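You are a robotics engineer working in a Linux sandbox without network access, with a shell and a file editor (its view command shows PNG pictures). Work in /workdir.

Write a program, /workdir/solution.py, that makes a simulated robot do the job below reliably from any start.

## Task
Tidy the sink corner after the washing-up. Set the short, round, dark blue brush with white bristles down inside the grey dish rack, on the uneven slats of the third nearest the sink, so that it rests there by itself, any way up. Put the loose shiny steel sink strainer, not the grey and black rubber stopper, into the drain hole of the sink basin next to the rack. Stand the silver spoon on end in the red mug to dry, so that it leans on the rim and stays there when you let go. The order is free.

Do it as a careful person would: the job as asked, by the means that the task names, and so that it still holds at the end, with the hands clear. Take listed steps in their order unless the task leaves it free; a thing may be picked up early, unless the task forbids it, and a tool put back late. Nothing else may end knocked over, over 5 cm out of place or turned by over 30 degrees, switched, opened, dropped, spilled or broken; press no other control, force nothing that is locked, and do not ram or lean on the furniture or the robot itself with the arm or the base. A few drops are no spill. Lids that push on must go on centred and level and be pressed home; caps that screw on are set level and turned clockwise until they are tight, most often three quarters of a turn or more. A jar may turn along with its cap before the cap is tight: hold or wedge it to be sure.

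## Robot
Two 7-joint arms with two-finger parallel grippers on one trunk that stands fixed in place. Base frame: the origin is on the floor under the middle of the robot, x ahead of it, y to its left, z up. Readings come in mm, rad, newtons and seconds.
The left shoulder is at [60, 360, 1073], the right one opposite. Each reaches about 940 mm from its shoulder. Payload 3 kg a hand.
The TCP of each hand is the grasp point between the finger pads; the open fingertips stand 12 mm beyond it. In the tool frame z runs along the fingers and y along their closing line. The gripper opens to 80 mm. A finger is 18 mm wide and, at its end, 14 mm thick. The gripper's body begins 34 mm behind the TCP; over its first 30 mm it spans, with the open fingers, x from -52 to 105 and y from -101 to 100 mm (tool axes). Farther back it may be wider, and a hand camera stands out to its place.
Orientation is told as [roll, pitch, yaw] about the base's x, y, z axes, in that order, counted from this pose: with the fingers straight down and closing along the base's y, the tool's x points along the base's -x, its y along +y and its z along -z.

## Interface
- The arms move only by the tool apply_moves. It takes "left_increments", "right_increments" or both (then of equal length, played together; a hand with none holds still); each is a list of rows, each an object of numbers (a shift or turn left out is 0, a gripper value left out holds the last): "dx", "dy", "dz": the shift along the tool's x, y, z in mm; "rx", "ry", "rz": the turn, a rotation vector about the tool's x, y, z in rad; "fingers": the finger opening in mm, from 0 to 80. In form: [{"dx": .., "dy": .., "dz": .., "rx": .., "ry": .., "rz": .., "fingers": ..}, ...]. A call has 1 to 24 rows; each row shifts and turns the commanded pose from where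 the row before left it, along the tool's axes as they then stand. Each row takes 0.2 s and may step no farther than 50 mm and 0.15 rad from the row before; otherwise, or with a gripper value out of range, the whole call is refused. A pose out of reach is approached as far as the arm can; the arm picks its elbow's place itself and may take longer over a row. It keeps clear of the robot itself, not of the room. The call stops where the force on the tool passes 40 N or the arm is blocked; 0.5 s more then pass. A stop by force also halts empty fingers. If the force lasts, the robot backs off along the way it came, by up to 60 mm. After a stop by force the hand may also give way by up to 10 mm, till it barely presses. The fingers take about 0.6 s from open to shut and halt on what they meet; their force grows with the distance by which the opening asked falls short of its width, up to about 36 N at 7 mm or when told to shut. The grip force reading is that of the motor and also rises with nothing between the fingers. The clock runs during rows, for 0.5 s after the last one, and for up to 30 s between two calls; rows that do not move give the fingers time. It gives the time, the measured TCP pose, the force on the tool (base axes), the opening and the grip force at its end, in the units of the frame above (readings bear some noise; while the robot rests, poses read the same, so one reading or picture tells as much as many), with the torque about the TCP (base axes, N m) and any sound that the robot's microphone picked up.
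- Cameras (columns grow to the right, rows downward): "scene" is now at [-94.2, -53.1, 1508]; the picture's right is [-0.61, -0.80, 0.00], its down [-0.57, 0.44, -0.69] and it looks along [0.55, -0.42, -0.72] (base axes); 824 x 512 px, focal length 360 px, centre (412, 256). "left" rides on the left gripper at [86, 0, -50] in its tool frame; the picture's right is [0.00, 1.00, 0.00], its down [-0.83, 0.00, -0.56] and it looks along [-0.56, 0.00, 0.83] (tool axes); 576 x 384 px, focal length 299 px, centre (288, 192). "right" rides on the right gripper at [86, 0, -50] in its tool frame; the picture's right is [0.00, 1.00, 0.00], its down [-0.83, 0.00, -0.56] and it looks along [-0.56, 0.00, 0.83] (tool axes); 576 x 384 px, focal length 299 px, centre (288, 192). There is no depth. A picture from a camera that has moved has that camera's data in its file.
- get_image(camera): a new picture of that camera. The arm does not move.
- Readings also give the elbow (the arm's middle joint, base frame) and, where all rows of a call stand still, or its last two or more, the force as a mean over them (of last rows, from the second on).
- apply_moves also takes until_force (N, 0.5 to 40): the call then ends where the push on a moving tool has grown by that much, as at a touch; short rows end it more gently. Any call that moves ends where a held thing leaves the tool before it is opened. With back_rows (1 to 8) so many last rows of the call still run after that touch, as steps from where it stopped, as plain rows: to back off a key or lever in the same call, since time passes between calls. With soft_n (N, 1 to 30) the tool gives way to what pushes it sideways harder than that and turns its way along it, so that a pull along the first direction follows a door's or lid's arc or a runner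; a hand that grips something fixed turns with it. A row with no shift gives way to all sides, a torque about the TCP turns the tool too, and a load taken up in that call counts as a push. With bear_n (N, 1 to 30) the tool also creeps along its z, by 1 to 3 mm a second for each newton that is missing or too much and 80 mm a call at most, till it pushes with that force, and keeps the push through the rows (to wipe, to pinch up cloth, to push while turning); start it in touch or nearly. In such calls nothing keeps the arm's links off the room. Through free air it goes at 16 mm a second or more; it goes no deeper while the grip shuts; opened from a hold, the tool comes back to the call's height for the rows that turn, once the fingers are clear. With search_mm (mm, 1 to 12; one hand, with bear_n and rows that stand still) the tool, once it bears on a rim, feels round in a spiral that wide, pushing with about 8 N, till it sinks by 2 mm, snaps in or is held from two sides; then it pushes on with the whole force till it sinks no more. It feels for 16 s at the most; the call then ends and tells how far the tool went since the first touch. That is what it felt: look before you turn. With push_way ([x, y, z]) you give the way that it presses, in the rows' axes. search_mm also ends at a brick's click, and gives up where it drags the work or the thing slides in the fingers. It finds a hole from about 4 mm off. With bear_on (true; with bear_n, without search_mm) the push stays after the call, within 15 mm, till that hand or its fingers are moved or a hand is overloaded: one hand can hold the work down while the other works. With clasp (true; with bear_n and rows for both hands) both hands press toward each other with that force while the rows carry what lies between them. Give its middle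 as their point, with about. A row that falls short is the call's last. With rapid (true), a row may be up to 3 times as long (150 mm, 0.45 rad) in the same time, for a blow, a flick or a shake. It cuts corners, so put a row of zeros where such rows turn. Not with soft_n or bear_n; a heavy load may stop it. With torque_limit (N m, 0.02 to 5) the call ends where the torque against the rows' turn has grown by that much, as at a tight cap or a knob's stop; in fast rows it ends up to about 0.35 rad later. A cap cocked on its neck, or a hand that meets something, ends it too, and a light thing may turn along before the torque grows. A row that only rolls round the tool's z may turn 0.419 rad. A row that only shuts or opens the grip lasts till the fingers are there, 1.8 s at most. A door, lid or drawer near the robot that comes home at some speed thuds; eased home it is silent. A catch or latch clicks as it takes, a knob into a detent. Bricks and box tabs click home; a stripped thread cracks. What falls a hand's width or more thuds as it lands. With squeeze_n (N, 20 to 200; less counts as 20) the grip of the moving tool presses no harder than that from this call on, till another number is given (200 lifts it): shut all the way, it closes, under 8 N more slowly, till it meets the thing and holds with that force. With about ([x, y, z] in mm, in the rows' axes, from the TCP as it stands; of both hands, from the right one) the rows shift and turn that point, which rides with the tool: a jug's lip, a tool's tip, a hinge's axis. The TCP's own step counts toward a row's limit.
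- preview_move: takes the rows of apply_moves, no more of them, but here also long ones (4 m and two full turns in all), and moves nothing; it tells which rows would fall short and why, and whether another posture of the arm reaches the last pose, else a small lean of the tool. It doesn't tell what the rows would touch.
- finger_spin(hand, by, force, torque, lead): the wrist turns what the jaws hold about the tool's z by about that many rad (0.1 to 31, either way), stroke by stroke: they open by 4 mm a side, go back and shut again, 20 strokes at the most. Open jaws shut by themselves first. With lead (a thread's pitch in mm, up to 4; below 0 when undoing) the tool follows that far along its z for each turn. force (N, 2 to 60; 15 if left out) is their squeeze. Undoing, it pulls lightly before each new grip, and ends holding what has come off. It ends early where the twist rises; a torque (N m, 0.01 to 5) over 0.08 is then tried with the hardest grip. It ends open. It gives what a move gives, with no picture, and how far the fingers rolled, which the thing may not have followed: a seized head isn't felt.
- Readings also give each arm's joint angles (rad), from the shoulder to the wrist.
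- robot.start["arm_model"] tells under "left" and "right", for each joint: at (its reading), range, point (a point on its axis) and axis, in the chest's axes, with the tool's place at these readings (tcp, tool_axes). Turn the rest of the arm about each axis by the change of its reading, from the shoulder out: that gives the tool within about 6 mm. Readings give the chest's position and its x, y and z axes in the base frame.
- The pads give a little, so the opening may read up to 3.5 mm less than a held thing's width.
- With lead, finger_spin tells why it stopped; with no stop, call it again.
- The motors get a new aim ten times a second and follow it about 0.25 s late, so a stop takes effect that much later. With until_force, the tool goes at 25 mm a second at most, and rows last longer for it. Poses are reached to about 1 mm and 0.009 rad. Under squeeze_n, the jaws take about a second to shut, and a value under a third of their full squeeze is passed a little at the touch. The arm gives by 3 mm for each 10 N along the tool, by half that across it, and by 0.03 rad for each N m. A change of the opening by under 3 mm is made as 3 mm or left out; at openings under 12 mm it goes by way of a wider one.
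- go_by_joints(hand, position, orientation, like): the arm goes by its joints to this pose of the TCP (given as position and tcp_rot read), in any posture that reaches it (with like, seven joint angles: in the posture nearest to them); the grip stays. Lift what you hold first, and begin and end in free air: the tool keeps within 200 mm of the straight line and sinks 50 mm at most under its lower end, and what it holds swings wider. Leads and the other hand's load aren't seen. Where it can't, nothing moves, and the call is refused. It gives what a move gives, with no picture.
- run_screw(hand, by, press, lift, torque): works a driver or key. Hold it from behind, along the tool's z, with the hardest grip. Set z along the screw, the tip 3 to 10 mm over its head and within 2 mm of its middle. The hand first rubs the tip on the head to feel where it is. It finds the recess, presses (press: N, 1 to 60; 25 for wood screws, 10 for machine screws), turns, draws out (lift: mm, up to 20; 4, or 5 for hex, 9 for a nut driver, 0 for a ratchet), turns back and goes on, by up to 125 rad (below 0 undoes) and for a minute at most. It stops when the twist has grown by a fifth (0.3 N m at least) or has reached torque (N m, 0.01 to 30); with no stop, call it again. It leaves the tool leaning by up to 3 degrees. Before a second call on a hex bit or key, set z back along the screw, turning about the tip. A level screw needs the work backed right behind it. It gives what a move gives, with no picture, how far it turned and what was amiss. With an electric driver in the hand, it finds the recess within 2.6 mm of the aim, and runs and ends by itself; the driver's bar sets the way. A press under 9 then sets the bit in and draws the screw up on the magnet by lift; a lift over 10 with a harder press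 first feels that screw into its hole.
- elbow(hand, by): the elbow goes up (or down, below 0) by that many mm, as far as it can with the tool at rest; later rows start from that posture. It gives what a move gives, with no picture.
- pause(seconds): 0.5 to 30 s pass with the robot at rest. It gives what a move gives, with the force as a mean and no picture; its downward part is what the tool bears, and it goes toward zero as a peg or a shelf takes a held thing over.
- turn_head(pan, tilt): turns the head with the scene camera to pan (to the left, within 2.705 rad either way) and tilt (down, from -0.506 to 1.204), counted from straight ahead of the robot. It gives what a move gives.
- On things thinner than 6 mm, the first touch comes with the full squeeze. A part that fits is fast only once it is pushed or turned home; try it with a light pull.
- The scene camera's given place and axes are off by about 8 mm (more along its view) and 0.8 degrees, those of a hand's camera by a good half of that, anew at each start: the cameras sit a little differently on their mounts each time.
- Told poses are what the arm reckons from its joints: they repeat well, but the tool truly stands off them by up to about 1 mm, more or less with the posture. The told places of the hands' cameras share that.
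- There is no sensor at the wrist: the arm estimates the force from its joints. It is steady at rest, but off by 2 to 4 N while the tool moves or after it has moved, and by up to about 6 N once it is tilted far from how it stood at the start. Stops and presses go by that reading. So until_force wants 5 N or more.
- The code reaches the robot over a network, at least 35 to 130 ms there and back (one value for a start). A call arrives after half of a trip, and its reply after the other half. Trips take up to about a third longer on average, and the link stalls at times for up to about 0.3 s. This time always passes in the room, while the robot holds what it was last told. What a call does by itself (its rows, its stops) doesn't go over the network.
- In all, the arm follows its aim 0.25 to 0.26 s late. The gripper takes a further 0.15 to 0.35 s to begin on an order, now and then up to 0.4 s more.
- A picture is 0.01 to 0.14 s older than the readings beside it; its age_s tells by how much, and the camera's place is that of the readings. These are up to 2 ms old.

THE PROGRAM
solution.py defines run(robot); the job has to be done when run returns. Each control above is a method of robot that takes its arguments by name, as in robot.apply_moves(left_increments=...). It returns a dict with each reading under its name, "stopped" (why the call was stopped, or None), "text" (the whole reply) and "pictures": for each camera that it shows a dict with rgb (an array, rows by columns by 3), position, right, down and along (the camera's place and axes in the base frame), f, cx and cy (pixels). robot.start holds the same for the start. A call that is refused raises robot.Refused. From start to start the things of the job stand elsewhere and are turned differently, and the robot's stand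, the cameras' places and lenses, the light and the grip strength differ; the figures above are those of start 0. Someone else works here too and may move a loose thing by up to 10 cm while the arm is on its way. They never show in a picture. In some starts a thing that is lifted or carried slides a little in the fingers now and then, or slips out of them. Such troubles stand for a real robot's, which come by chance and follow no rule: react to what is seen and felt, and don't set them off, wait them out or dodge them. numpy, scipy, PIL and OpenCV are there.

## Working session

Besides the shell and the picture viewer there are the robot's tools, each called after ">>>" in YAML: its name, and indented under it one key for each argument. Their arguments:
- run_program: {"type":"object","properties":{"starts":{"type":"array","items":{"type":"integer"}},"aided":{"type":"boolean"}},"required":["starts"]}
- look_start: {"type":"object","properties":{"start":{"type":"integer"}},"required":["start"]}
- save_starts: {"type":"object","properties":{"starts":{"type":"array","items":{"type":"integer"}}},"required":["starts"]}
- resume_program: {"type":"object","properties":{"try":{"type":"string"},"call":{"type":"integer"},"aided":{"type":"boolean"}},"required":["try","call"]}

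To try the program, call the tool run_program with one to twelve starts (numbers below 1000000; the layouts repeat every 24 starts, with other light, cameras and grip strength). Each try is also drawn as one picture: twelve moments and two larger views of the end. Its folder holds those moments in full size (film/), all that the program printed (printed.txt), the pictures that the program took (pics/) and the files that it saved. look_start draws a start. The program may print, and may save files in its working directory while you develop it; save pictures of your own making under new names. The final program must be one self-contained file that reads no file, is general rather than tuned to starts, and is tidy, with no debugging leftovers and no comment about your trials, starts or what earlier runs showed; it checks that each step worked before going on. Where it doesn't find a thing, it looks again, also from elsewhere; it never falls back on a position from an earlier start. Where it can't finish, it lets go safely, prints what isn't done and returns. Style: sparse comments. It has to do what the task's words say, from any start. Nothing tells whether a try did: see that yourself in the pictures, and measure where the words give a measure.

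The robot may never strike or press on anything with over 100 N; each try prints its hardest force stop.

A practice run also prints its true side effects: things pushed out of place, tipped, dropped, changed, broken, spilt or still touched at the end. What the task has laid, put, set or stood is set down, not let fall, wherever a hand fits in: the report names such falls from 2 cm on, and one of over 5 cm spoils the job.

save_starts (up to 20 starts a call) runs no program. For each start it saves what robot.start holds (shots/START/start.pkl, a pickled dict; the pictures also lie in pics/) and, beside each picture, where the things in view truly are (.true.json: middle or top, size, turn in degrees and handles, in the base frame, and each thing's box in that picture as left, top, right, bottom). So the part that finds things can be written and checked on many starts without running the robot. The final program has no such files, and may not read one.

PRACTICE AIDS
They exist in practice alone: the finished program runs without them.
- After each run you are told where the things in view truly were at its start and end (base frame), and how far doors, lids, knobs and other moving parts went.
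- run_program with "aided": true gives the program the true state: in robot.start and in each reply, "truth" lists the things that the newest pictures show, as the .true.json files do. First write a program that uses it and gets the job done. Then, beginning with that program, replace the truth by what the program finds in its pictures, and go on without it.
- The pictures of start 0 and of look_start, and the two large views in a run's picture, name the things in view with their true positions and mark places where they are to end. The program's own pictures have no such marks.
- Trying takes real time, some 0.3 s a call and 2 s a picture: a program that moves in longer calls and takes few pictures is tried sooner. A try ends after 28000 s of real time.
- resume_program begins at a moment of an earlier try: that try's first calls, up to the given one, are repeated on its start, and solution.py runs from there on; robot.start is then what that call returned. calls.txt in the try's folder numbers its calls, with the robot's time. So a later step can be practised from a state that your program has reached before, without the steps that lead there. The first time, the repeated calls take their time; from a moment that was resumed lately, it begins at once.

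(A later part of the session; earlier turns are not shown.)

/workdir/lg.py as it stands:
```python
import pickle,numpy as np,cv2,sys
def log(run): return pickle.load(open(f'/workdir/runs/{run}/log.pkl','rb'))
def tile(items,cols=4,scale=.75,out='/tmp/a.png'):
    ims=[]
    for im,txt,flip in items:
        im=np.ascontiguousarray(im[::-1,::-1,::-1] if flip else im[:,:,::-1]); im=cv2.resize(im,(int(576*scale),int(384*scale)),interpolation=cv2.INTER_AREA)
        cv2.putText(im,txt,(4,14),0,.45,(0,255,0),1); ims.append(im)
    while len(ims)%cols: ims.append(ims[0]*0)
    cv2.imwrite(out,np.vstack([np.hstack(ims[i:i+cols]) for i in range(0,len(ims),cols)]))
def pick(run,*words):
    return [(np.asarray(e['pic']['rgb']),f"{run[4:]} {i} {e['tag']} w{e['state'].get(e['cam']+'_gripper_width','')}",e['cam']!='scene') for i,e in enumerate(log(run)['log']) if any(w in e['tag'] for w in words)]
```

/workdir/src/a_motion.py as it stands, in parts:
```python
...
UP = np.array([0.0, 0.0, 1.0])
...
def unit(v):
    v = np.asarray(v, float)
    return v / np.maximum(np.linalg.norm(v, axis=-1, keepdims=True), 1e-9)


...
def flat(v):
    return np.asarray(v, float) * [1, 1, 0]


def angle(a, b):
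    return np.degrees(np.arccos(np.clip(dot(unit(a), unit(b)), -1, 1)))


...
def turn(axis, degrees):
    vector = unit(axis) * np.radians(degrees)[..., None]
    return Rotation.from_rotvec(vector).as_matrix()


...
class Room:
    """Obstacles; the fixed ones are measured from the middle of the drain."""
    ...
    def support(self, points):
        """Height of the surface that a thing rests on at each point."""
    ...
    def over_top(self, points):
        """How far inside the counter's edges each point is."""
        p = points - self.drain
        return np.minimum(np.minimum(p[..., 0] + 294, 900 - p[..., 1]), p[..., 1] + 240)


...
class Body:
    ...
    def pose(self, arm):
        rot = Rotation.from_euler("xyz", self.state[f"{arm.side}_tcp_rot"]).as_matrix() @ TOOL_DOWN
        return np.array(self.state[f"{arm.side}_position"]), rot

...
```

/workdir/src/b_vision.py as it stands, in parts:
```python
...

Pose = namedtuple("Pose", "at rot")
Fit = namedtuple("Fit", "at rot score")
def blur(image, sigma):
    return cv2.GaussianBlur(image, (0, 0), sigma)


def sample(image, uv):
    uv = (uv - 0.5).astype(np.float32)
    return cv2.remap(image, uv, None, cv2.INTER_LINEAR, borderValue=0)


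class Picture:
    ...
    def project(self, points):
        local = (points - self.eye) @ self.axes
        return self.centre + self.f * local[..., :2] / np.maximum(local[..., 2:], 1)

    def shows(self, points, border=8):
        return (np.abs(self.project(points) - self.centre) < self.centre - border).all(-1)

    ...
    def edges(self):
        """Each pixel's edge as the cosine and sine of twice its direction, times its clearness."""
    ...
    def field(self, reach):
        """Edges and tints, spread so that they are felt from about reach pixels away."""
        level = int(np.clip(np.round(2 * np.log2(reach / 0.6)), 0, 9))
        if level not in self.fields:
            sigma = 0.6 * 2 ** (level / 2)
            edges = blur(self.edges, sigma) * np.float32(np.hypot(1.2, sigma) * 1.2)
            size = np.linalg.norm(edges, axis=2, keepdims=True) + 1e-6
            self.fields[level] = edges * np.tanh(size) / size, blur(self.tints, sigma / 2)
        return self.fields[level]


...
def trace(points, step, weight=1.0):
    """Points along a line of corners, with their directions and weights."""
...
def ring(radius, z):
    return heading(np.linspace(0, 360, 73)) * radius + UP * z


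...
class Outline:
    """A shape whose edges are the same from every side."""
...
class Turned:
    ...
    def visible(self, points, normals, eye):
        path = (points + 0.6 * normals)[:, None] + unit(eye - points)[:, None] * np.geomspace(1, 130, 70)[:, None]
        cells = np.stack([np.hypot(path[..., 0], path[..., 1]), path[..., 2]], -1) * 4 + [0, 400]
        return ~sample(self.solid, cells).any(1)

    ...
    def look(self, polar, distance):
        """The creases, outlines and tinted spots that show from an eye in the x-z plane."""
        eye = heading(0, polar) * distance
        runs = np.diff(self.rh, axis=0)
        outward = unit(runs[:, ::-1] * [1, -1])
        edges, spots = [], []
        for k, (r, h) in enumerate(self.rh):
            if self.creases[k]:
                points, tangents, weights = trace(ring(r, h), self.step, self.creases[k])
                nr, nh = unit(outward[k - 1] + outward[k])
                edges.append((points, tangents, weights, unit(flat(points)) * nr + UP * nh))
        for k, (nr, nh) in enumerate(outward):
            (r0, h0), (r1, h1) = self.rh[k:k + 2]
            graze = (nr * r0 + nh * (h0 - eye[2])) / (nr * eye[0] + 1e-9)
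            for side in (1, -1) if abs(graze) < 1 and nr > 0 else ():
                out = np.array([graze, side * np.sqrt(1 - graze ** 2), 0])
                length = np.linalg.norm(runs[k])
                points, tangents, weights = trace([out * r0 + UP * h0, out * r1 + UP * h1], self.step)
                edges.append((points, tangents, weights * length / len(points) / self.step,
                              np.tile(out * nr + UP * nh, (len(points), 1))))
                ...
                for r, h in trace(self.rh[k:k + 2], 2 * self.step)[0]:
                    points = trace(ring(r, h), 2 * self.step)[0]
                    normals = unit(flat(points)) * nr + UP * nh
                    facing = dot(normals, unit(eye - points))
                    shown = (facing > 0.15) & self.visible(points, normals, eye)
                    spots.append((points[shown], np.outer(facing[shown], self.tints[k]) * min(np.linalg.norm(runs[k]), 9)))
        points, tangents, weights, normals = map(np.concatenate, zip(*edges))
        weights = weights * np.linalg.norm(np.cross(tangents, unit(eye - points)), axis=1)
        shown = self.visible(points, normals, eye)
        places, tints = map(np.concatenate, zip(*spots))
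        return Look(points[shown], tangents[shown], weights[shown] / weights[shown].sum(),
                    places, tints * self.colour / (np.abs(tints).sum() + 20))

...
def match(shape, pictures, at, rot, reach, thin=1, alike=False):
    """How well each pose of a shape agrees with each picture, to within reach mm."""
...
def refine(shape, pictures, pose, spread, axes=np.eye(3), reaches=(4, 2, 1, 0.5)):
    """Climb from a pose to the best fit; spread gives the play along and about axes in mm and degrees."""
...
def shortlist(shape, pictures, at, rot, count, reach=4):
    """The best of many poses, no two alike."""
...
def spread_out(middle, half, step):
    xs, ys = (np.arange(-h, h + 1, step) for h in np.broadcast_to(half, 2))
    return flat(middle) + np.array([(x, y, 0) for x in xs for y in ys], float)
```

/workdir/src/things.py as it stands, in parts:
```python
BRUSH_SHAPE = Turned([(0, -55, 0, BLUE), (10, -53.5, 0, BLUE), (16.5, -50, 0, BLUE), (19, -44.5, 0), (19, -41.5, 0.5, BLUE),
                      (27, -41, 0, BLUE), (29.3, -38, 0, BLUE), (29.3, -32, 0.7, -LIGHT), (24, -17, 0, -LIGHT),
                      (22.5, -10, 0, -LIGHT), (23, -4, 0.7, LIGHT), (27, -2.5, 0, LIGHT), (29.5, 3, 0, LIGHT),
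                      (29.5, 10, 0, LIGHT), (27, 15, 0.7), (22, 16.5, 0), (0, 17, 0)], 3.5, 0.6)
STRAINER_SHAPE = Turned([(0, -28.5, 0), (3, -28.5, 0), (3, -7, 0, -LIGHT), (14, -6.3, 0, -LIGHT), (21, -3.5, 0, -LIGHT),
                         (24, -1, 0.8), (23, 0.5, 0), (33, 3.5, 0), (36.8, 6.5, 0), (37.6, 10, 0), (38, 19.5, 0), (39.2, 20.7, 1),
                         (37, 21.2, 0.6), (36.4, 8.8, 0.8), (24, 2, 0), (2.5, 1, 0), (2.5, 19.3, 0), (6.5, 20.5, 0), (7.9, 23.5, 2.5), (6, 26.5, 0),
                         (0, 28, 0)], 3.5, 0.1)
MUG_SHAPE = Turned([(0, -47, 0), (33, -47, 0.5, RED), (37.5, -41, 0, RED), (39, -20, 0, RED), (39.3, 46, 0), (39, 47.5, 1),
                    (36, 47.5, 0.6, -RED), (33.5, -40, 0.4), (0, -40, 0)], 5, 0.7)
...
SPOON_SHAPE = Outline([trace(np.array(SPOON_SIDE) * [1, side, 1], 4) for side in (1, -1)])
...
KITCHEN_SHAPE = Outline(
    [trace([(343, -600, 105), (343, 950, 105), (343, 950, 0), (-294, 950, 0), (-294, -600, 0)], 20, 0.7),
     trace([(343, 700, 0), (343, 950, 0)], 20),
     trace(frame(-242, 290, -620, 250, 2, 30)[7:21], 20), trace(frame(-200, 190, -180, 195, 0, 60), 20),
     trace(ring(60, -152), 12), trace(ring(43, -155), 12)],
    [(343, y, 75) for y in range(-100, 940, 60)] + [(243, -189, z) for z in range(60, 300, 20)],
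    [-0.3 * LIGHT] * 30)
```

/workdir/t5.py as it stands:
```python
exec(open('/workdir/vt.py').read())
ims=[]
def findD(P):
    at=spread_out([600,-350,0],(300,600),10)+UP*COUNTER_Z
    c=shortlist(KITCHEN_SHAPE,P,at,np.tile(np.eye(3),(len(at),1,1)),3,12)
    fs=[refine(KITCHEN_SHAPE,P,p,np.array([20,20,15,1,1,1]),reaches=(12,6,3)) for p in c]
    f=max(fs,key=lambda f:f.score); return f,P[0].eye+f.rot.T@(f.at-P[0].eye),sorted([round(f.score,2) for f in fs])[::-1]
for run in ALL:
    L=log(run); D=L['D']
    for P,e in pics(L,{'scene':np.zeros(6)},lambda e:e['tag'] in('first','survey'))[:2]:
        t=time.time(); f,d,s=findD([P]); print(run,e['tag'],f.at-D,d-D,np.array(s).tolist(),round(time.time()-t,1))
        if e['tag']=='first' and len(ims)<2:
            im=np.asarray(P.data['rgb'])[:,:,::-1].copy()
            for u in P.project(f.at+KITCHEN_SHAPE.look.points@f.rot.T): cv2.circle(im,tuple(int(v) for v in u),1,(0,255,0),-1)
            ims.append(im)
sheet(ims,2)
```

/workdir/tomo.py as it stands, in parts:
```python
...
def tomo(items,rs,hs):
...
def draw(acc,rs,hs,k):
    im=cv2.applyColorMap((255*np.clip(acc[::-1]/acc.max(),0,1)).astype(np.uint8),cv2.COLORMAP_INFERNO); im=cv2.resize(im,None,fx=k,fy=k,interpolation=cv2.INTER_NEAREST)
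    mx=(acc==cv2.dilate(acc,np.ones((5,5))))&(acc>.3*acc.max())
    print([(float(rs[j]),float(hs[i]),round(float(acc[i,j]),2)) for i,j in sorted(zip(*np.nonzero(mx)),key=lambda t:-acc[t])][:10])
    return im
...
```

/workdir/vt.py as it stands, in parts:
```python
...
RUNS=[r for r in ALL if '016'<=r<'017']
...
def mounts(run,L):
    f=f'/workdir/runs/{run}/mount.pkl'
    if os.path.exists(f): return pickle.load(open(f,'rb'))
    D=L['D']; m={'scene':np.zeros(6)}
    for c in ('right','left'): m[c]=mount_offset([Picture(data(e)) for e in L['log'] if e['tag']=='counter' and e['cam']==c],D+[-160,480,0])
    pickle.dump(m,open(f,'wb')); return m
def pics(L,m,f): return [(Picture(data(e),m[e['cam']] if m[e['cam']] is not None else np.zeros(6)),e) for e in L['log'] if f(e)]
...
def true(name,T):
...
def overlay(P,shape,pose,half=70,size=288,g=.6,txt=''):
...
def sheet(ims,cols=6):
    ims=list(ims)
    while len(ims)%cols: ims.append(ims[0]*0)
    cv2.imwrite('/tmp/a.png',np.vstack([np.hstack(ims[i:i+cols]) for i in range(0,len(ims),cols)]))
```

View /tmp/a.png

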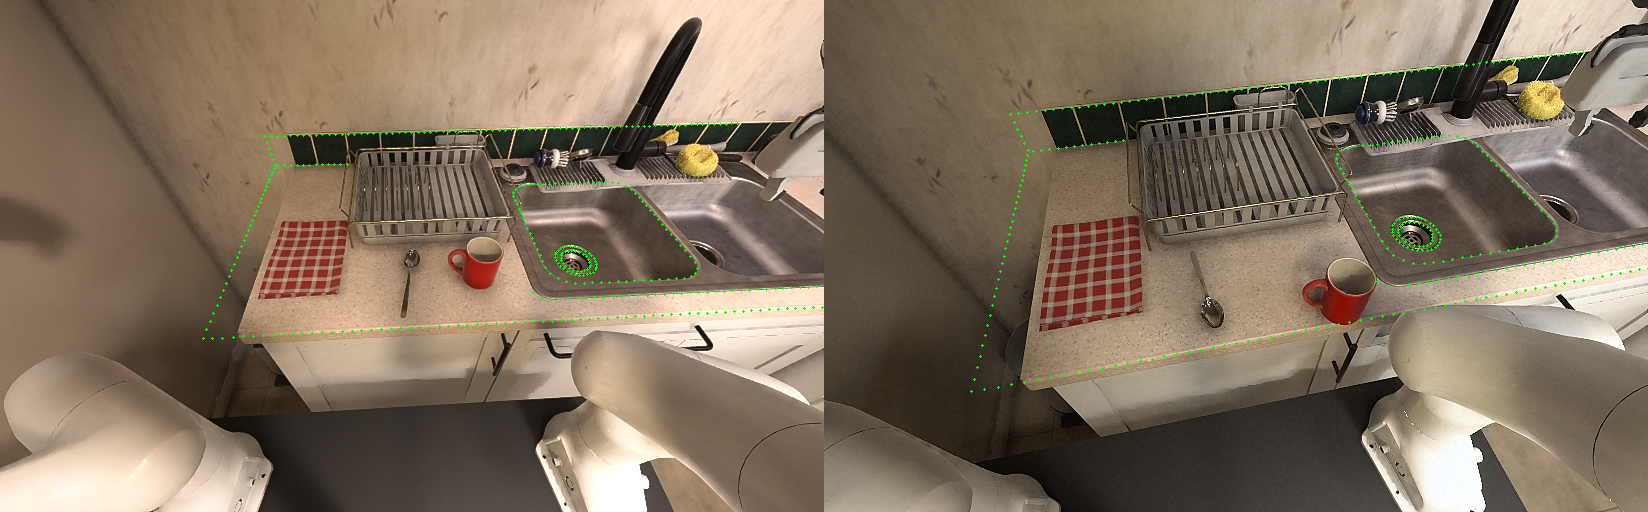

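```bash
cd /workdir && sed -i 's/(343, 950, 105), (343, 950, 0), (-294, 950, 0)/(343, 885, 105), (343, 885, 0), (-294, 875, 0)/; s/(343, 700, 0), (343, 950, 0)/(343, 700, 0), (343, 885, 0)/; s/range(-100, 940, 60)/range(-180, 860, 60)/' src/things.py && sed -i 's/900 - p\[..., 1\]/875 - p[..., 1]/' src/a_motion.py && cat > tomo3.py <<'E'
exec(open('/workdir/vt.py').read())
exec(open('/workdir/tomo.py').read().split('I={')[0].split("read())",1)[1])
items=[]
for run in RUNS:
    L=log(run); m=mounts(run,L); D=L['D']
    items+=[(P,D+[105,461,0]) for P,e in pics(L,m,lambda e:e['tag'] in('rack','back','counter','over palm brush','find mug'))]
def lines(ax,us,hs,span):
    acc=np.zeros((len(hs),len(us))); cnt=acc+1e-9; tg=np.eye(3)[ax]; o=np.eye(3)[1-ax]
    for P,R in items:
        w=R+us[None,:,None,None]*o+hs[:,None,None,None]*UP+span[:,None]*tg
        uv=P.project(w); d=unit(P.project(w+tg*.1)-uv); sh=P.shows(w)
        e=sample(P.field(.6)[0],uv.reshape(-1,len(span),2)).reshape(uv.shape)
        acc+=((e[...,0]*(d[...,1]**2-d[...,0]**2)-e[...,1]*2*d[...,0]*d[...,1])*sh).sum(-1); cnt=cnt+sh.sum(-1)
    return acc/(cnt+30)
hs=np.arange(905,1030,1.5); ims=[]
for ax,us,span in ((1,np.arange(-210,210,1.5),np.arange(-140,141,20.)),(0,np.arange(-240,240,1.7)[:280],np.arange(-120,121,20.))):
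    ims.append(draw(lines(ax,us,hs,span),us.round(),hs,4))
cv2.imwrite('/tmp/a.png',np.vstack(ims))
L=log(RUNS[0]); im=[np.asarray(e['pic']['rgb'])[:,:,::-1] for e in L['log'] if e['tag'] in('rack','back')][:2]
cv2.imwrite('/tmp/a.png',np.vstack(ims+[np.hstack(im)[:,:1120]]))
E
python tomo3.py; python t5.py | cut -d' ' -f3- | sed 's/.*\] \[0/[0/' | tr '\n' ' '; python tomo3.py >/dev/null
```

```text
[(-165.0, 998.0, 0.43), (-153.0, 936.5, 0.42), (177.0, 990.5, 0.37), (174.0, 999.5, 0.37), (170.0, 992.0, 0.37), (168.0, 996.5, 0.36), (164.0, 1002.5, 0.35), (186.0, 980.0, 0.32), (189.0, 987.5, 0.29), (160.0, 1010.0, 0.28)]
[(-102.0, 941.0, 0.43), (-46.0, 941.0, 0.4), (205.0, 987.5, 0.4), (-131.0, 939.5, 0.39), (-187.0, 989.0, 0.38), (-94.0, 941.0, 0.38), (200.0, 987.5, 0.37), (-158.0, 939.5, 0.37), (-123.0, 939.5, 0.36), (-150.0, 941.0, 0.36)]
[0.68, 0.68, 0.48] 0.2 [0.7, 0.7, 0.47] 0.2 [0.71, 0.52, 0.49] 0.2 [0.68, 0.48, 0.42] 0.2 [0.68, 0.67, 0.47] 0.2 [0.67, 0.67, 0.43] 0.2 [0.72, 0.52, 0.51] 0.2 [0.71, 0.71, 0.49] 0.2 [0.7, 0.51, 0.44] 0.1 [0.63, 0.42, 0.34] 0.2 [0.65, 0.5, 0.42] 0.2 [0.53, 0.39, 0.38] 0.2 [0.53, 0.53, 0.32] 0.2 [0.62, 0.33, 0.32] 0.2 [0.71, 0.52, 0.51] 0.2 [0.68, 0.48, 0.41] 0.2 [0.6, 0.6, 0.33] 0.2 [0.67, 0.67, 0.41] 0.2 [0.69, 0.69, 0.48] 0.2 [0.67, 0.67, 0.41] 0.2 [0.69, 0.69, 0.42] 0.2 [0.7, 0.7, 0.48] 0.2 [0.65, 0.64, 0.32] 0.2 [0.61, 0.61, 0.36] 0.2 [0.7, 0.52, 0.49] 0.2 [0.68, 0.52, 0.47] 0.2 [0.7, 0.49, 0.49] 0.2 [0.68, 0.49, 0.47] 0.2 [0.64, 0.64, 0.4] 0.2 [0.58, 0.58, 0.29] 0.2 [0.71, 0.71, 0.49] 0.2 [0.65, 0.65, 0.48] 0.2 [0.71, 0.71, 0.51] 0.2 [0.7, 0.69, 0.53] 0.2 [0.68, 0.44, 0.43] 0.2 [0.67, 0.5, 0.43] 0.2 
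```

View /tmp/a.png

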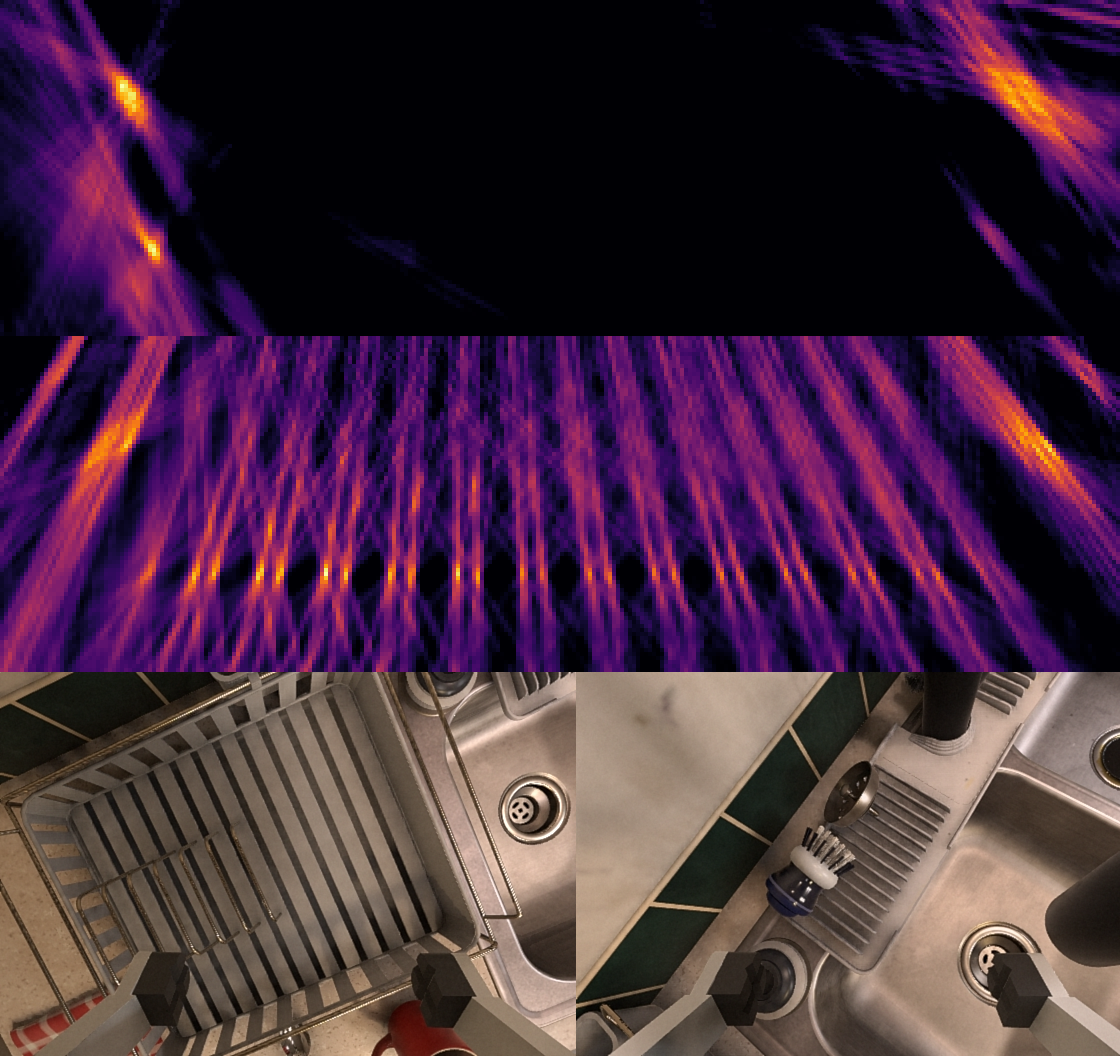

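```bash
cd /workdir && cat >> src/things.py <<'E'
RACK_SHAPE = Outline(
    [trace([(x, -170, 998), (x, 185, 998)], 12, 2) for x in (-165, 168)]
    + [trace([(-150, y, 988.5), (150, y, 988.5)], 12, 2) for y in (-187, 203)]
    + [trace([(-120, y + d, 940.5), (120, y + d, 940.5)], 24) for y in range(-158, -10, 28) for d in (0, 8)])


class Thing:
    """A loose thing: its looks, its bulk, and the heights and turns in which it can rest."""

    def __init__(self, name, shape, drums, rests, yaw_step, play, sure, balls=(), opening=0, widths=()):
        self.name, self.shape, self.drums, self.play, self.sure = name, shape, drums, np.array(play), sure
        self.balls, self.opening, self.widths = np.array(balls, float), opening, widths
        self.rests = [(height, turn(UP, yaw) @ rot) for height, rot in rests
                      for yaw in np.arange(0, 360, 360 if isinstance(shape, Turned) and abs(rot[2, 2]) > 0.99 else yaw_step)]

    def solids(self, pose):
        return [(pose.at + pose.rot @ middle, pose.rot @ axis, *size) for middle, axis, *size in self.drums]

    def resting(self, places):
        heights, rots = map(np.array, zip(*self.rests))
        return (places[:, None] + UP * heights[:, None]).reshape(-1, 3), np.tile(rots, (len(places), 1, 1))


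def tipped(degrees):
    return turn([0, 1, 0], degrees)


BRUSH = Thing("brush", BRUSH_SHAPE, [((0, 0, -5), UP, 31, 50)],
              [(29, tipped(90)), (55, tipped(0)), (48, tipped(180))], 20, (5, 5, 5, 10, 10, 10), 0.5,
              [(0, 0, z, 32) for z in (-28, 0, 22)], 74, (40, 64))
STRAINER = Thing("strainer", STRAINER_SHAPE, [((0, 0, 8), UP, 40, 15), ((0, 0, 0), UP, 8, 28)],
                 [(22, tipped(44)), (27, tipped(162))], 24, (5, 5, 5, 10, 10, 10), 0.33,
                 [(0, 0, 8, 41), (0, 0, -22, 8)], 28, (10, 19))
SPOON = Thing("spoon", SPOON_SHAPE, [((0, 0, 0), (1, 0, 0), 10, 95), ((64, 0, 0), UP, 30, 8)],
              [(9, tipped(0)), (8, tipped(184))], 6, (5, 5, 0.7, 1.5, 1.5, 4), 0.3,
              [(x, 0, 0, r) for x, r in ((-88, 10), (-60, 8), (0, 10), (30, 12), (55, 21), (75, 21))], 24, (0.6, 14))
MUG = Thing("mug", MUG_SHAPE, [((0, 0, 0), UP, 40, 48), ((56, 0, 5), (0, 1, 0), 30, 8)],
            [(47.5, tipped(0))], 0, (5, 5, 1, 0, 0, 0), 0.45)
E
cat > t6.py <<'E'
exec(open('/workdir/vt.py').read())
TH={'palm brush':BRUSH,'basket strainer':STRAINER,'spoon':SPOON,'mug':MUG}
for run in RUNS:
    L=log(run); m=mounts(run,L); D=L['D']; room=Room(D)
    PE=pics(L,m,lambda e:e['tag'] in('counter','rack','drain','back') and e['cam']=='right')
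    P=[p for p,e in PE if e['tag']=='rack']; at=spread_out(room.rack,100,4)
    fs=[refine(RACK_SHAPE,P,p,np.array([3,3,1,0,0,2])) for p in shortlist(RACK_SHAPE,P,at,np.tile(np.eye(3),(len(at),1,1)),3,2.5)]
    print(run,'rack',[((f.at-room.rack).round().tolist(),round(float(f.score),2)) for f in fs])
    g=spread_out(D+[20,320,0],(300,545),7); g[:,2]=room.support(g)
    for name,th in TH.items():
        t=time.time(); T=true(name,PE[-1][1]['known']); c=[]
        for p,e in PE:
            sel=g[p.shows(g+UP*20,15)&(np.linalg.norm(g-p.eye,axis=1)<520)]
            if len(sel): c+=[refine(th.shape,[p],q,th.play,reaches=(3,1.2)) for q in shortlist(th.shape,[p],*th.resting(sel),2)]
        ok=[np.linalg.norm(f.at-T.at)<15 for f in c]
        print('   ',name,'true',np.round(sorted([f.score for f,o in zip(c,ok) if o])[::-1],2).tolist(),'false',[(round(float(f.score),2),(f.at-D).round().tolist()) for f in sorted([f for f,o in zip(c,ok) if not o],key=lambda f:-f.score)[:1]],round(time.time()-t,1))
E
time python t6.py
```

```text
016_start24 rack [([-1.0, -3.0, -0.0], 0.47), ([10.0, -3.0, -0.0], 0.47), ([9.0, 25.0, -1.0], 0.4)]Traceback (most recent call last):
  File "/workdir/t6.py", line 14, in <module>
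    if len(sel): c+=[refine(th.shape,[p],q,th.play,reaches=(3,1.2)) for q in shortlist(th.shape,[p],*th.resting(sel),2)]
                                                                             ~~~~~~~~~^^^^^^^^^^^^^^^^^^^^^^^^^^^^^^^^^
  File "<string>", line 285, in shortlist
  File "<string>", line 255, in match
  File "<string>", line 15, in sample
cv2.error: OpenCV(4.12.0) /io/opencv/modules/imgproc/src/imgwarp.cpp:1703: error: (-215:Assertion failed) !_map1.empty() in function 'remap'


real	0m0.845s
user	0m1.043s
sys	0m0.075s
```

```bash
cd /workdir && python - <<'E'
s=open('src/b_vision.py').read()
old=s[s.index("        for k, (r, h) in enumerate(self.rh):\n            if self.creases"):s.index("        for k, (nr, nh) in enumerate(outward):")]
new='''        for k, (r, h) in enumerate(self.rh[1:-1], 1):
            points, tangents, _ = trace(ring(r, h), self.step)
            before, after = (unit(flat(points)) * nr + UP * nh for nr, nh in outward[k - 1:k + 1])
            outline = dot(before, eye - points) * dot(after, eye - points) < 0
            edges.append((points, tangents, np.maximum(self.creases[k], outline), unit(before + after)))
'''
s=s.replace(old,new).replace("shown = self.visible(points, normals, eye)\n        places","shown = self.visible(points, normals, eye) & (weights > 0)\n        places")
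open('src/b_vision.py','w').write(s)
s=open('src/things.py').read()
s=s.replace("[trace([(x, -170, 998), (x, 185, 998)], 12, 2) for x in (-165, 168)]","[trace([(x, -160, z), (x, 175, z)], 12, 2) for x, z in ((-165, 998), (-153, 936.5), (168, 998))]")
open('src/things.py','w').write(s)
s=open('t6.py').read()
s=s.replace("P=[p for p,e in PE if e['tag']=='rack']","P=[p for p,e in PE if e['tag']!='drain']")
open('t6.py','w').write(s)
E
time python t6.py
```

```text
016_start24 rack [([0.0, -3.0, -0.0], 0.13), ([0.0, 25.0, -0.0], 0.11), ([0.0, -31.0, -0.0], 0.1)]
    palm brush true [0.83, 0.82] false [(1.07, [1.0, -5.0, 838.0])] 2.7
    basket strainer true [] false [(0.61, [-1.0, -2.0, 776.0])] 2.1
    spoon true [0.52, 0.46, 0.43] false [(0.45, [150.0, -18.0, 766.0])] 1.9
    mug true [0.97, 0.97, 0.69, 0.37] false [(0.53, [2.0, -1.0, 800.0])] 0.7
016_start27 rack [([-1.0, 0.0, -1.0], 0.19), ([-1.0, 28.0, -1.0], 0.17), ([-1.0, -28.0, -1.0], 0.17)]
    palm brush true [0.86] false [(1.02, [-5.0, 1.0, 836.0])] 1.4
    basket strainer true [] false [(0.6, [-7.0, -3.0, 792.0])] 1.3
    spoon true [0.57, 0.53] false [(0.44, [119.0, 229.0, 922.0])] 1.9
    mug true [1.04, 1.03, 0.65, 0.65] false [(0.51, [-5.0, 1.0, 800.0])] 0.3
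016_start28 rack [([0.0, -2.0, -0.0], 0.2), ([1.0, 27.0, -0.0], 0.16), ([0.0, 83.0, -0.0], 0.16)]
    palm brush true [0.9, 0.85] false [(1.13, [8.0, 3.0, 834.0])] 1.3
    basket strainer true [] false [(0.69, [-2.0, -1.0, 799.0])] 1.2
    spoon true [0.5, 0.48] false [(0.51, [156.0, -52.0, 766.0])] 1.8
    mug true [0.55] false [(0.58, [7.0, 6.0, 801.0])] 0.4
016_start31 rack [([1.0, -0.0, 1.0], 0.15), ([1.0, 28.0, 1.0], 0.13), ([0.0, -56.0, 1.0], 0.12)]
    palm brush true [0.83] false [(1.08, [4.0, -1.0, 833.0])] 1.3
    basket strainer true [] false [(0.57, [-0.0, -1.0, 774.0])] 1.1
    spoon true [] false [(0.5, [151.0, -31.0, 766.0])] 1.7
    mug true [0.67, 0.53, 0.49] false [(0.56, [4.0, 0.0, 799.0])] 0.3
016_start32 rack [([2.0, -1.0, -1.0], 0.14), ([1.0, 27.0, -1.0], 0.12), ([1.0, -29.0, -1.0], 0.12)]
    palm brush true [0.81] false [(0.86, [0.0, -4.0, 825.0])] 1.1
    basket strainer true [] false [(0.57, [-1.0, -2.0, 774.0])] 1.0
    spoon true [0.45, 0.45, 0.41] false [(0.43, [-90.0, 519.0, 918.0])] 1.7
    mug true [0.88, 0.88, 0.5, 0.36] false [(0.5, [0.0, -2.0, 802.0])] 0.3
016_start35 rack [([-1.0, 1.0, 0.0], 0.14), ([-1.0, 28.0, -0.0], 0.12), ([-1.0, 56.0, -1.0], 0.12)]
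    palm brush true [0.9] false [(1.02, [-3.0, -4.0, 833.0])] 1.2
    basket strainer true [] false [(0.56, [-3.0, -7.0, 783.0])] 1.1
    spoon true [] false [(0.48, [-57.0, -167.0, 766.0])] 1.8
    mug true [0.71, 0.71, 0.57, 0.55] false [(0.42, [-2.0, -3.0, 797.0])] 0.3
016_start38 rack [([0.0, -1.0, -0.0], 0.19), ([0.0, 27.0, -0.0], 0.16), ([1.0, -29.0, -1.0], 0.15)]
    palm brush true [0.89] false [(1.07, [-0.0, -3.0, 834.0])] 1.2
    basket strainer true [] false [(0.69, [-6.0, -5.0, 796.0])] 1.0
    spoon true [0.54, 0.52] false [(0.53, [157.0, -55.0, 767.0])] 1.9
    mug true [0.66, 0.66, 0.38] false [(0.48, [-0.0, -0.0, 799.0])] 0.3
016_start47 rack [([-1.0, 1.0, 0.0], 0.14), ([-2.0, 29.0, 0.0], 0.12), ([-2.0, 57.0, 0.0], 0.12)]
    palm brush true [] false [(1.1, [2.0, -0.0, 832.0])] 1.2
    basket strainer true [] false [(0.72, [-5.0, -2.0, 799.0])] 1.1
    spoon true [0.54, 0.49, 0.44] false [(0.55, [158.0, -25.0, 767.0])] 1.8
    mug true [0.69] false [(0.53, [6.0, 8.0, 804.0])] 0.4
real	0m43.290s
user	1m0.829s
sys	0m0.910s
```

```bash
cd /workdir && python - <<'E'
s=open('src/b_vision.py').read()
s=s.replace("""            edges = blur(self.edges, sigma) * np.float32(np.hypot(1.2, sigma) * 1.2)
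""","""            edges = blur(self.edges, sigma) - DOG * blur(self.edges, 2 * sigma + 3)
            edges *= np.float32(np.hypot(1.2, sigma) * GAIN)
""")
s=s.replace('Pose = namedtuple("Pose", "at rot")','DOG,GAIN=0.8,1.6\nPose = namedtuple("Pose", "at rot")')
open('src/b_vision.py','w').write(s)
E
cat > t7.py <<'E'
exec(open('/workdir/vt.py').read())
DOG,GAIN=map(float,sys.argv[1:3]); tags=sys.argv[3].split(',')
TH={'palm brush':BRUSH,'basket strainer':STRAINER,'spoon':SPOON,'mug':MUG}
R={}
for run in RUNS:
    L=log(run); m=mounts(run,L); D=L['D']; room=Room(D)
    g=spread_out(D+[20,320,0],(300,545),6); g[:,2]=room.support(g); g=g[np.linalg.norm(flat(g-D),axis=1)>70]
    for tag in tags:
        PE=pics(L,m,lambda e:e['tag']==tag)[:3 if tag=='counter' else 2]; P=[p for p,e in PE]
        sel=g[sum(p.shows(g+UP*20,15)&(np.linalg.norm(g-p.eye,axis=1)<520) for p in P)>=2]
        for name,th in TH.items():
            T=true(name,PE[-1][1]['known'])
            c=[refine(th.shape,P,q,th.play) for q in shortlist(th.shape,P,*th.resting(sel),4,3.5)]
            ok=[np.linalg.norm(f.at-T.at)<12 for f in c]
            r=R.setdefault((tag,name),([],[])); r[0].append(max([f.score for f,o in zip(c,ok) if o],default=0)); r[1].append(max([f.score for f,o in zip(c,ok) if np.linalg.norm(f.at-T.at)>30],default=0))
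for k,(a,b) in R.items(): print(k,'true',np.int32(np.array(a)*100) if max(a) else '-','false',np.int32(np.array(b)*100))
E
export OMP_NUM_THREADS=1 OPENBLAS_NUM_THREADS=1; (python t7.py 0 1.2 back,counter,drain > /tmp/o1 & python t7.py 0.9 1.7 back,counter,drain > /tmp/o2; wait); cat /tmp/o1; echo; cat /tmp/o2
```

```text
('back', 'palm brush') true [77 79 82 79 77 78 80 73] false [43 47 43 42 44 38 51 45]
('back', 'basket strainer') true - false [35 41 36 38 38 37 43 45]
('back', 'spoon') true - false [28 25 36 38 22 34 35 28]
('back', 'mug') true - false [14 13 18 15 13 15 16 14]
('counter', 'palm brush') true - false [24 30 31 30 22 27 28 24]
('counter', 'basket strainer') true - false [16 20 20 23 15 14 21 18]
('counter', 'spoon') true [46 50 48 38 47 49  0 52] false [ 0  0 22 24  0  0 23 27]
('counter', 'mug') true [38 40 39 47 35  0 33  0] false [ 0  0  0  0  0 11  7 10]
('drain', 'palm brush') true - false [20 27 19 20 21 20 25 23]
('drain', 'basket strainer') true - false [23 16 18 21 12 17 23 19]
('drain', 'spoon') true - false [28 20 30 34 17 21 32 31]
('drain', 'mug') true - false [11 11  9 12  7  6 12  6]

('back', 'palm brush') true [78 79 81 79 79 79 79 74] false [42 45 43 40 44 44 47 38]
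('back', 'basket strainer') true - false [24 30 25 25 25 27 29 30]
('back', 'spoon') true - false [14 17 14 15 14 16 16 16]
('back', 'mug') true - false [ 9  9 13  9  8 10 10 10]
('counter', 'palm brush') true - false [20 22 26 23 20 24 22 23]
('counter', 'basket strainer') true - false [ 9 13 15 12  8 10 13 13]
('counter', 'spoon') true [37 42 39 28 37 44 28 46] false [ 0  0 14 10 11  0 11  0]
('counter', 'mug') true [31 34 32 36 31  0 24  0] false [ 2  0  0  5 14 10  4  8]
('drain', 'palm brush') true - false [16 26 17 16 18 18 16 16]
('drain', 'basket strainer') true - false [11  8  8 12 10  8 12  8]
('drain', 'spoon') true - false [10  9 11 13  9 10 11 11]
('drain', 'mug') true - false [5 4 5 4 4 3 6 4]
```

```bash
cd /workdir && cat > t8.py <<'E'
exec(open('/workdir/vt.py').read())
DOG,GAIN=.9,1.7; ims=[]; th=STRAINER
for run in RUNS[:5]:
    L=log(run); m=mounts(run,L); D=L['D']; room=Room(D)
    g=spread_out(D+[220,0,0],(120,200),6); g[:,2]=room.support(g)
    PE=pics(L,m,lambda e:e['tag']=='back'); P=[p for p,e in PE]; T=true('basket strainer',PE[-1][1]['known'])
    f=refine(th.shape,P,T,th.play); s=shortlist(th.shape,P,*th.resting(g),4,3.5); c=max([refine(th.shape,P,q,th.play) for q in s],key=lambda f:f.score)
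    print(f.at-T.at,[match(th.shape,P,f.at[None],f.rot[None],r).ravel().round(2).tolist() for r in (5,3.5,2,1,.5)],c.at-D,round(c.score,2),match(th.shape,P,s[0].at[None],s[0].rot[None],3.5).ravel().round(2).tolist())
    ims+=[overlay(p,th.shape,x,65) for x in (f,c) for p in P]
sheet(ims[:12],4)
E
python t8.py
```

```text
[ 0.  -1.7  0.6] [[0.28, 0.45], [0.32, 0.43], [0.37, 0.43], [0.37, 0.42], [0.36, 0.41]] [235.8 159.4 939.1] 0.25 [0.35, 0.35]
[ 1.3 -0.4 -1.2] [[0.39, 0.36], [0.37, 0.38], [0.39, 0.4], [0.4, 0.38], [0.4, 0.37]] [234.7 161.8 941.9] 0.31 [0.55, 0.29]
[ 1.1 -1.   1.1] [[0.29, 0.15], [0.33, 0.2], [0.38, 0.28], [0.37, 0.29], [0.36, 0.29]] [224.3 175.1 940.6] 0.26 [0.41, 0.35]
[-0.1 -0.7 -0.9] [[0.3, 0.44], [0.32, 0.43], [0.38, 0.42], [0.38, 0.4], [0.37, 0.4]] [244.3 175.2 941.3] 0.26 [0.44, 0.36]
[-0.3 -0.9  0.2] [[0.33, 0.44], [0.34, 0.43], [0.38, 0.43], [0.38, 0.42], [0.37, 0.42]] [246.4 173.  935.6] 0.26 [0.43, 0.44]
```

View /tmp/a.png

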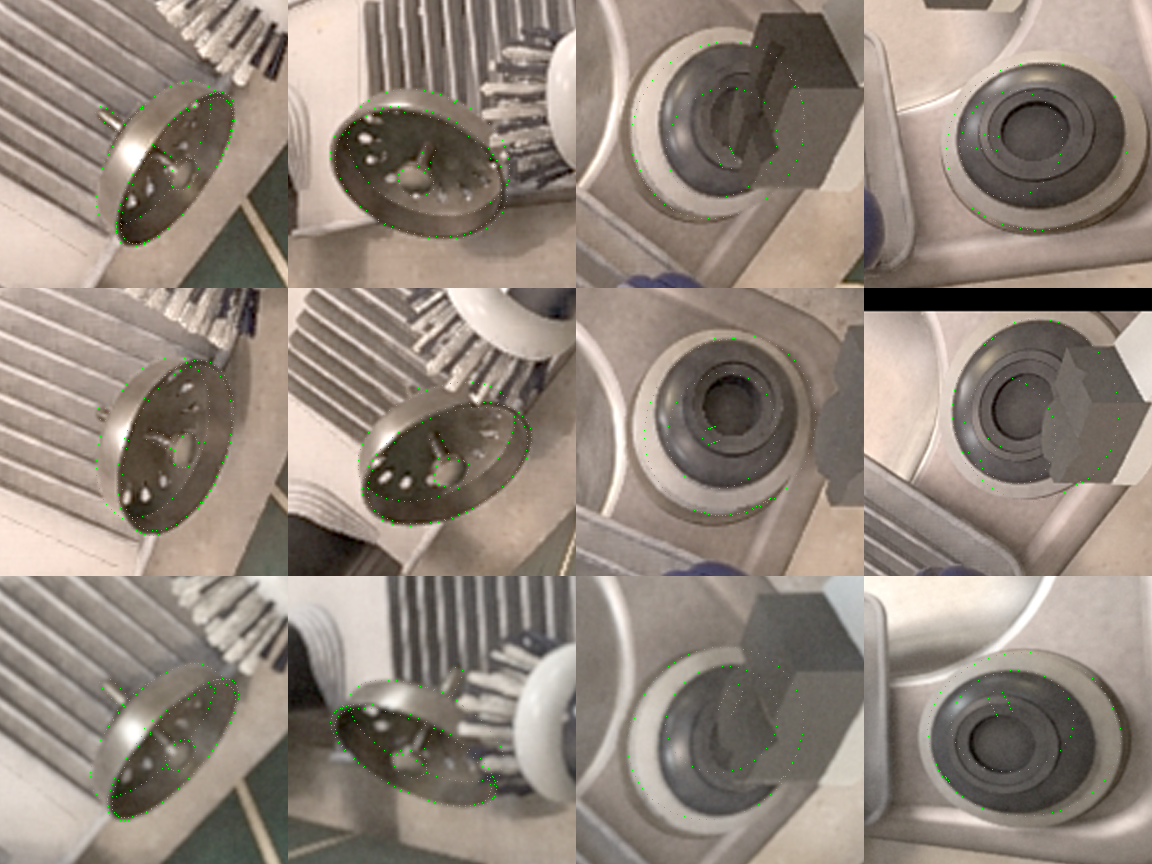

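```bash
cd /workdir && cat > tomo4.py <<'E'
exec(open('/workdir/vt.py').read())
exec(open('/workdir/tomo.py').read().split('I={')[0].split("read())",1)[1])
it=[]
for run in RUNS:
    L=log(run); m=mounts(run,L); D=L['D']; T=Pose(D+[233,173,930],np.eye(3))
    it+=[(P,T) for P,e in pics(L,m,lambda e:e['tag'] in('back','rack','find palm brush','outer palm brush')) if P.shows(T.at,50) and np.linalg.norm(P.eye-T.at)<420]
print(len(it),[e['known'].get('disposer stopper') for e in L['log'][-1:]])
r=np.arange(2,52,.5); h=np.arange(-22,24,.5); a=draw(tomo(it,r,h),r,h,5)
sh=Outline([trace(ring(44,-12),5)])
ims=[overlay(p,sh,T,60,460) for p,T in it if angle(p.eye-T.at,UP)>48][:2]
cv2.imwrite('/tmp/a.png',np.hstack([a]+ims))
E
python tomo4.py
```

```text
26 [{'name': 'disposer stopper', 'centre': [792.0, -26.0, 930.0], 'size': [89.0, 89.0, 39.0], 'yaw': -90.0, 'tilt': 0, 'foot_top_z': [910.0, 949.0]}]
[(33.0, 6.0, 0.3), (13.0, 15.5, 0.27), (42.0, -2.5, 0.19), (21.5, 13.0, 0.18), (22.0, 17.0, 0.17), (42.0, -7.5, 0.16), (20.5, 10.0, 0.15), (17.5, 19.0, 0.14), (45.0, -15.0, 0.13), (13.0, 7.0, 0.13)]
```

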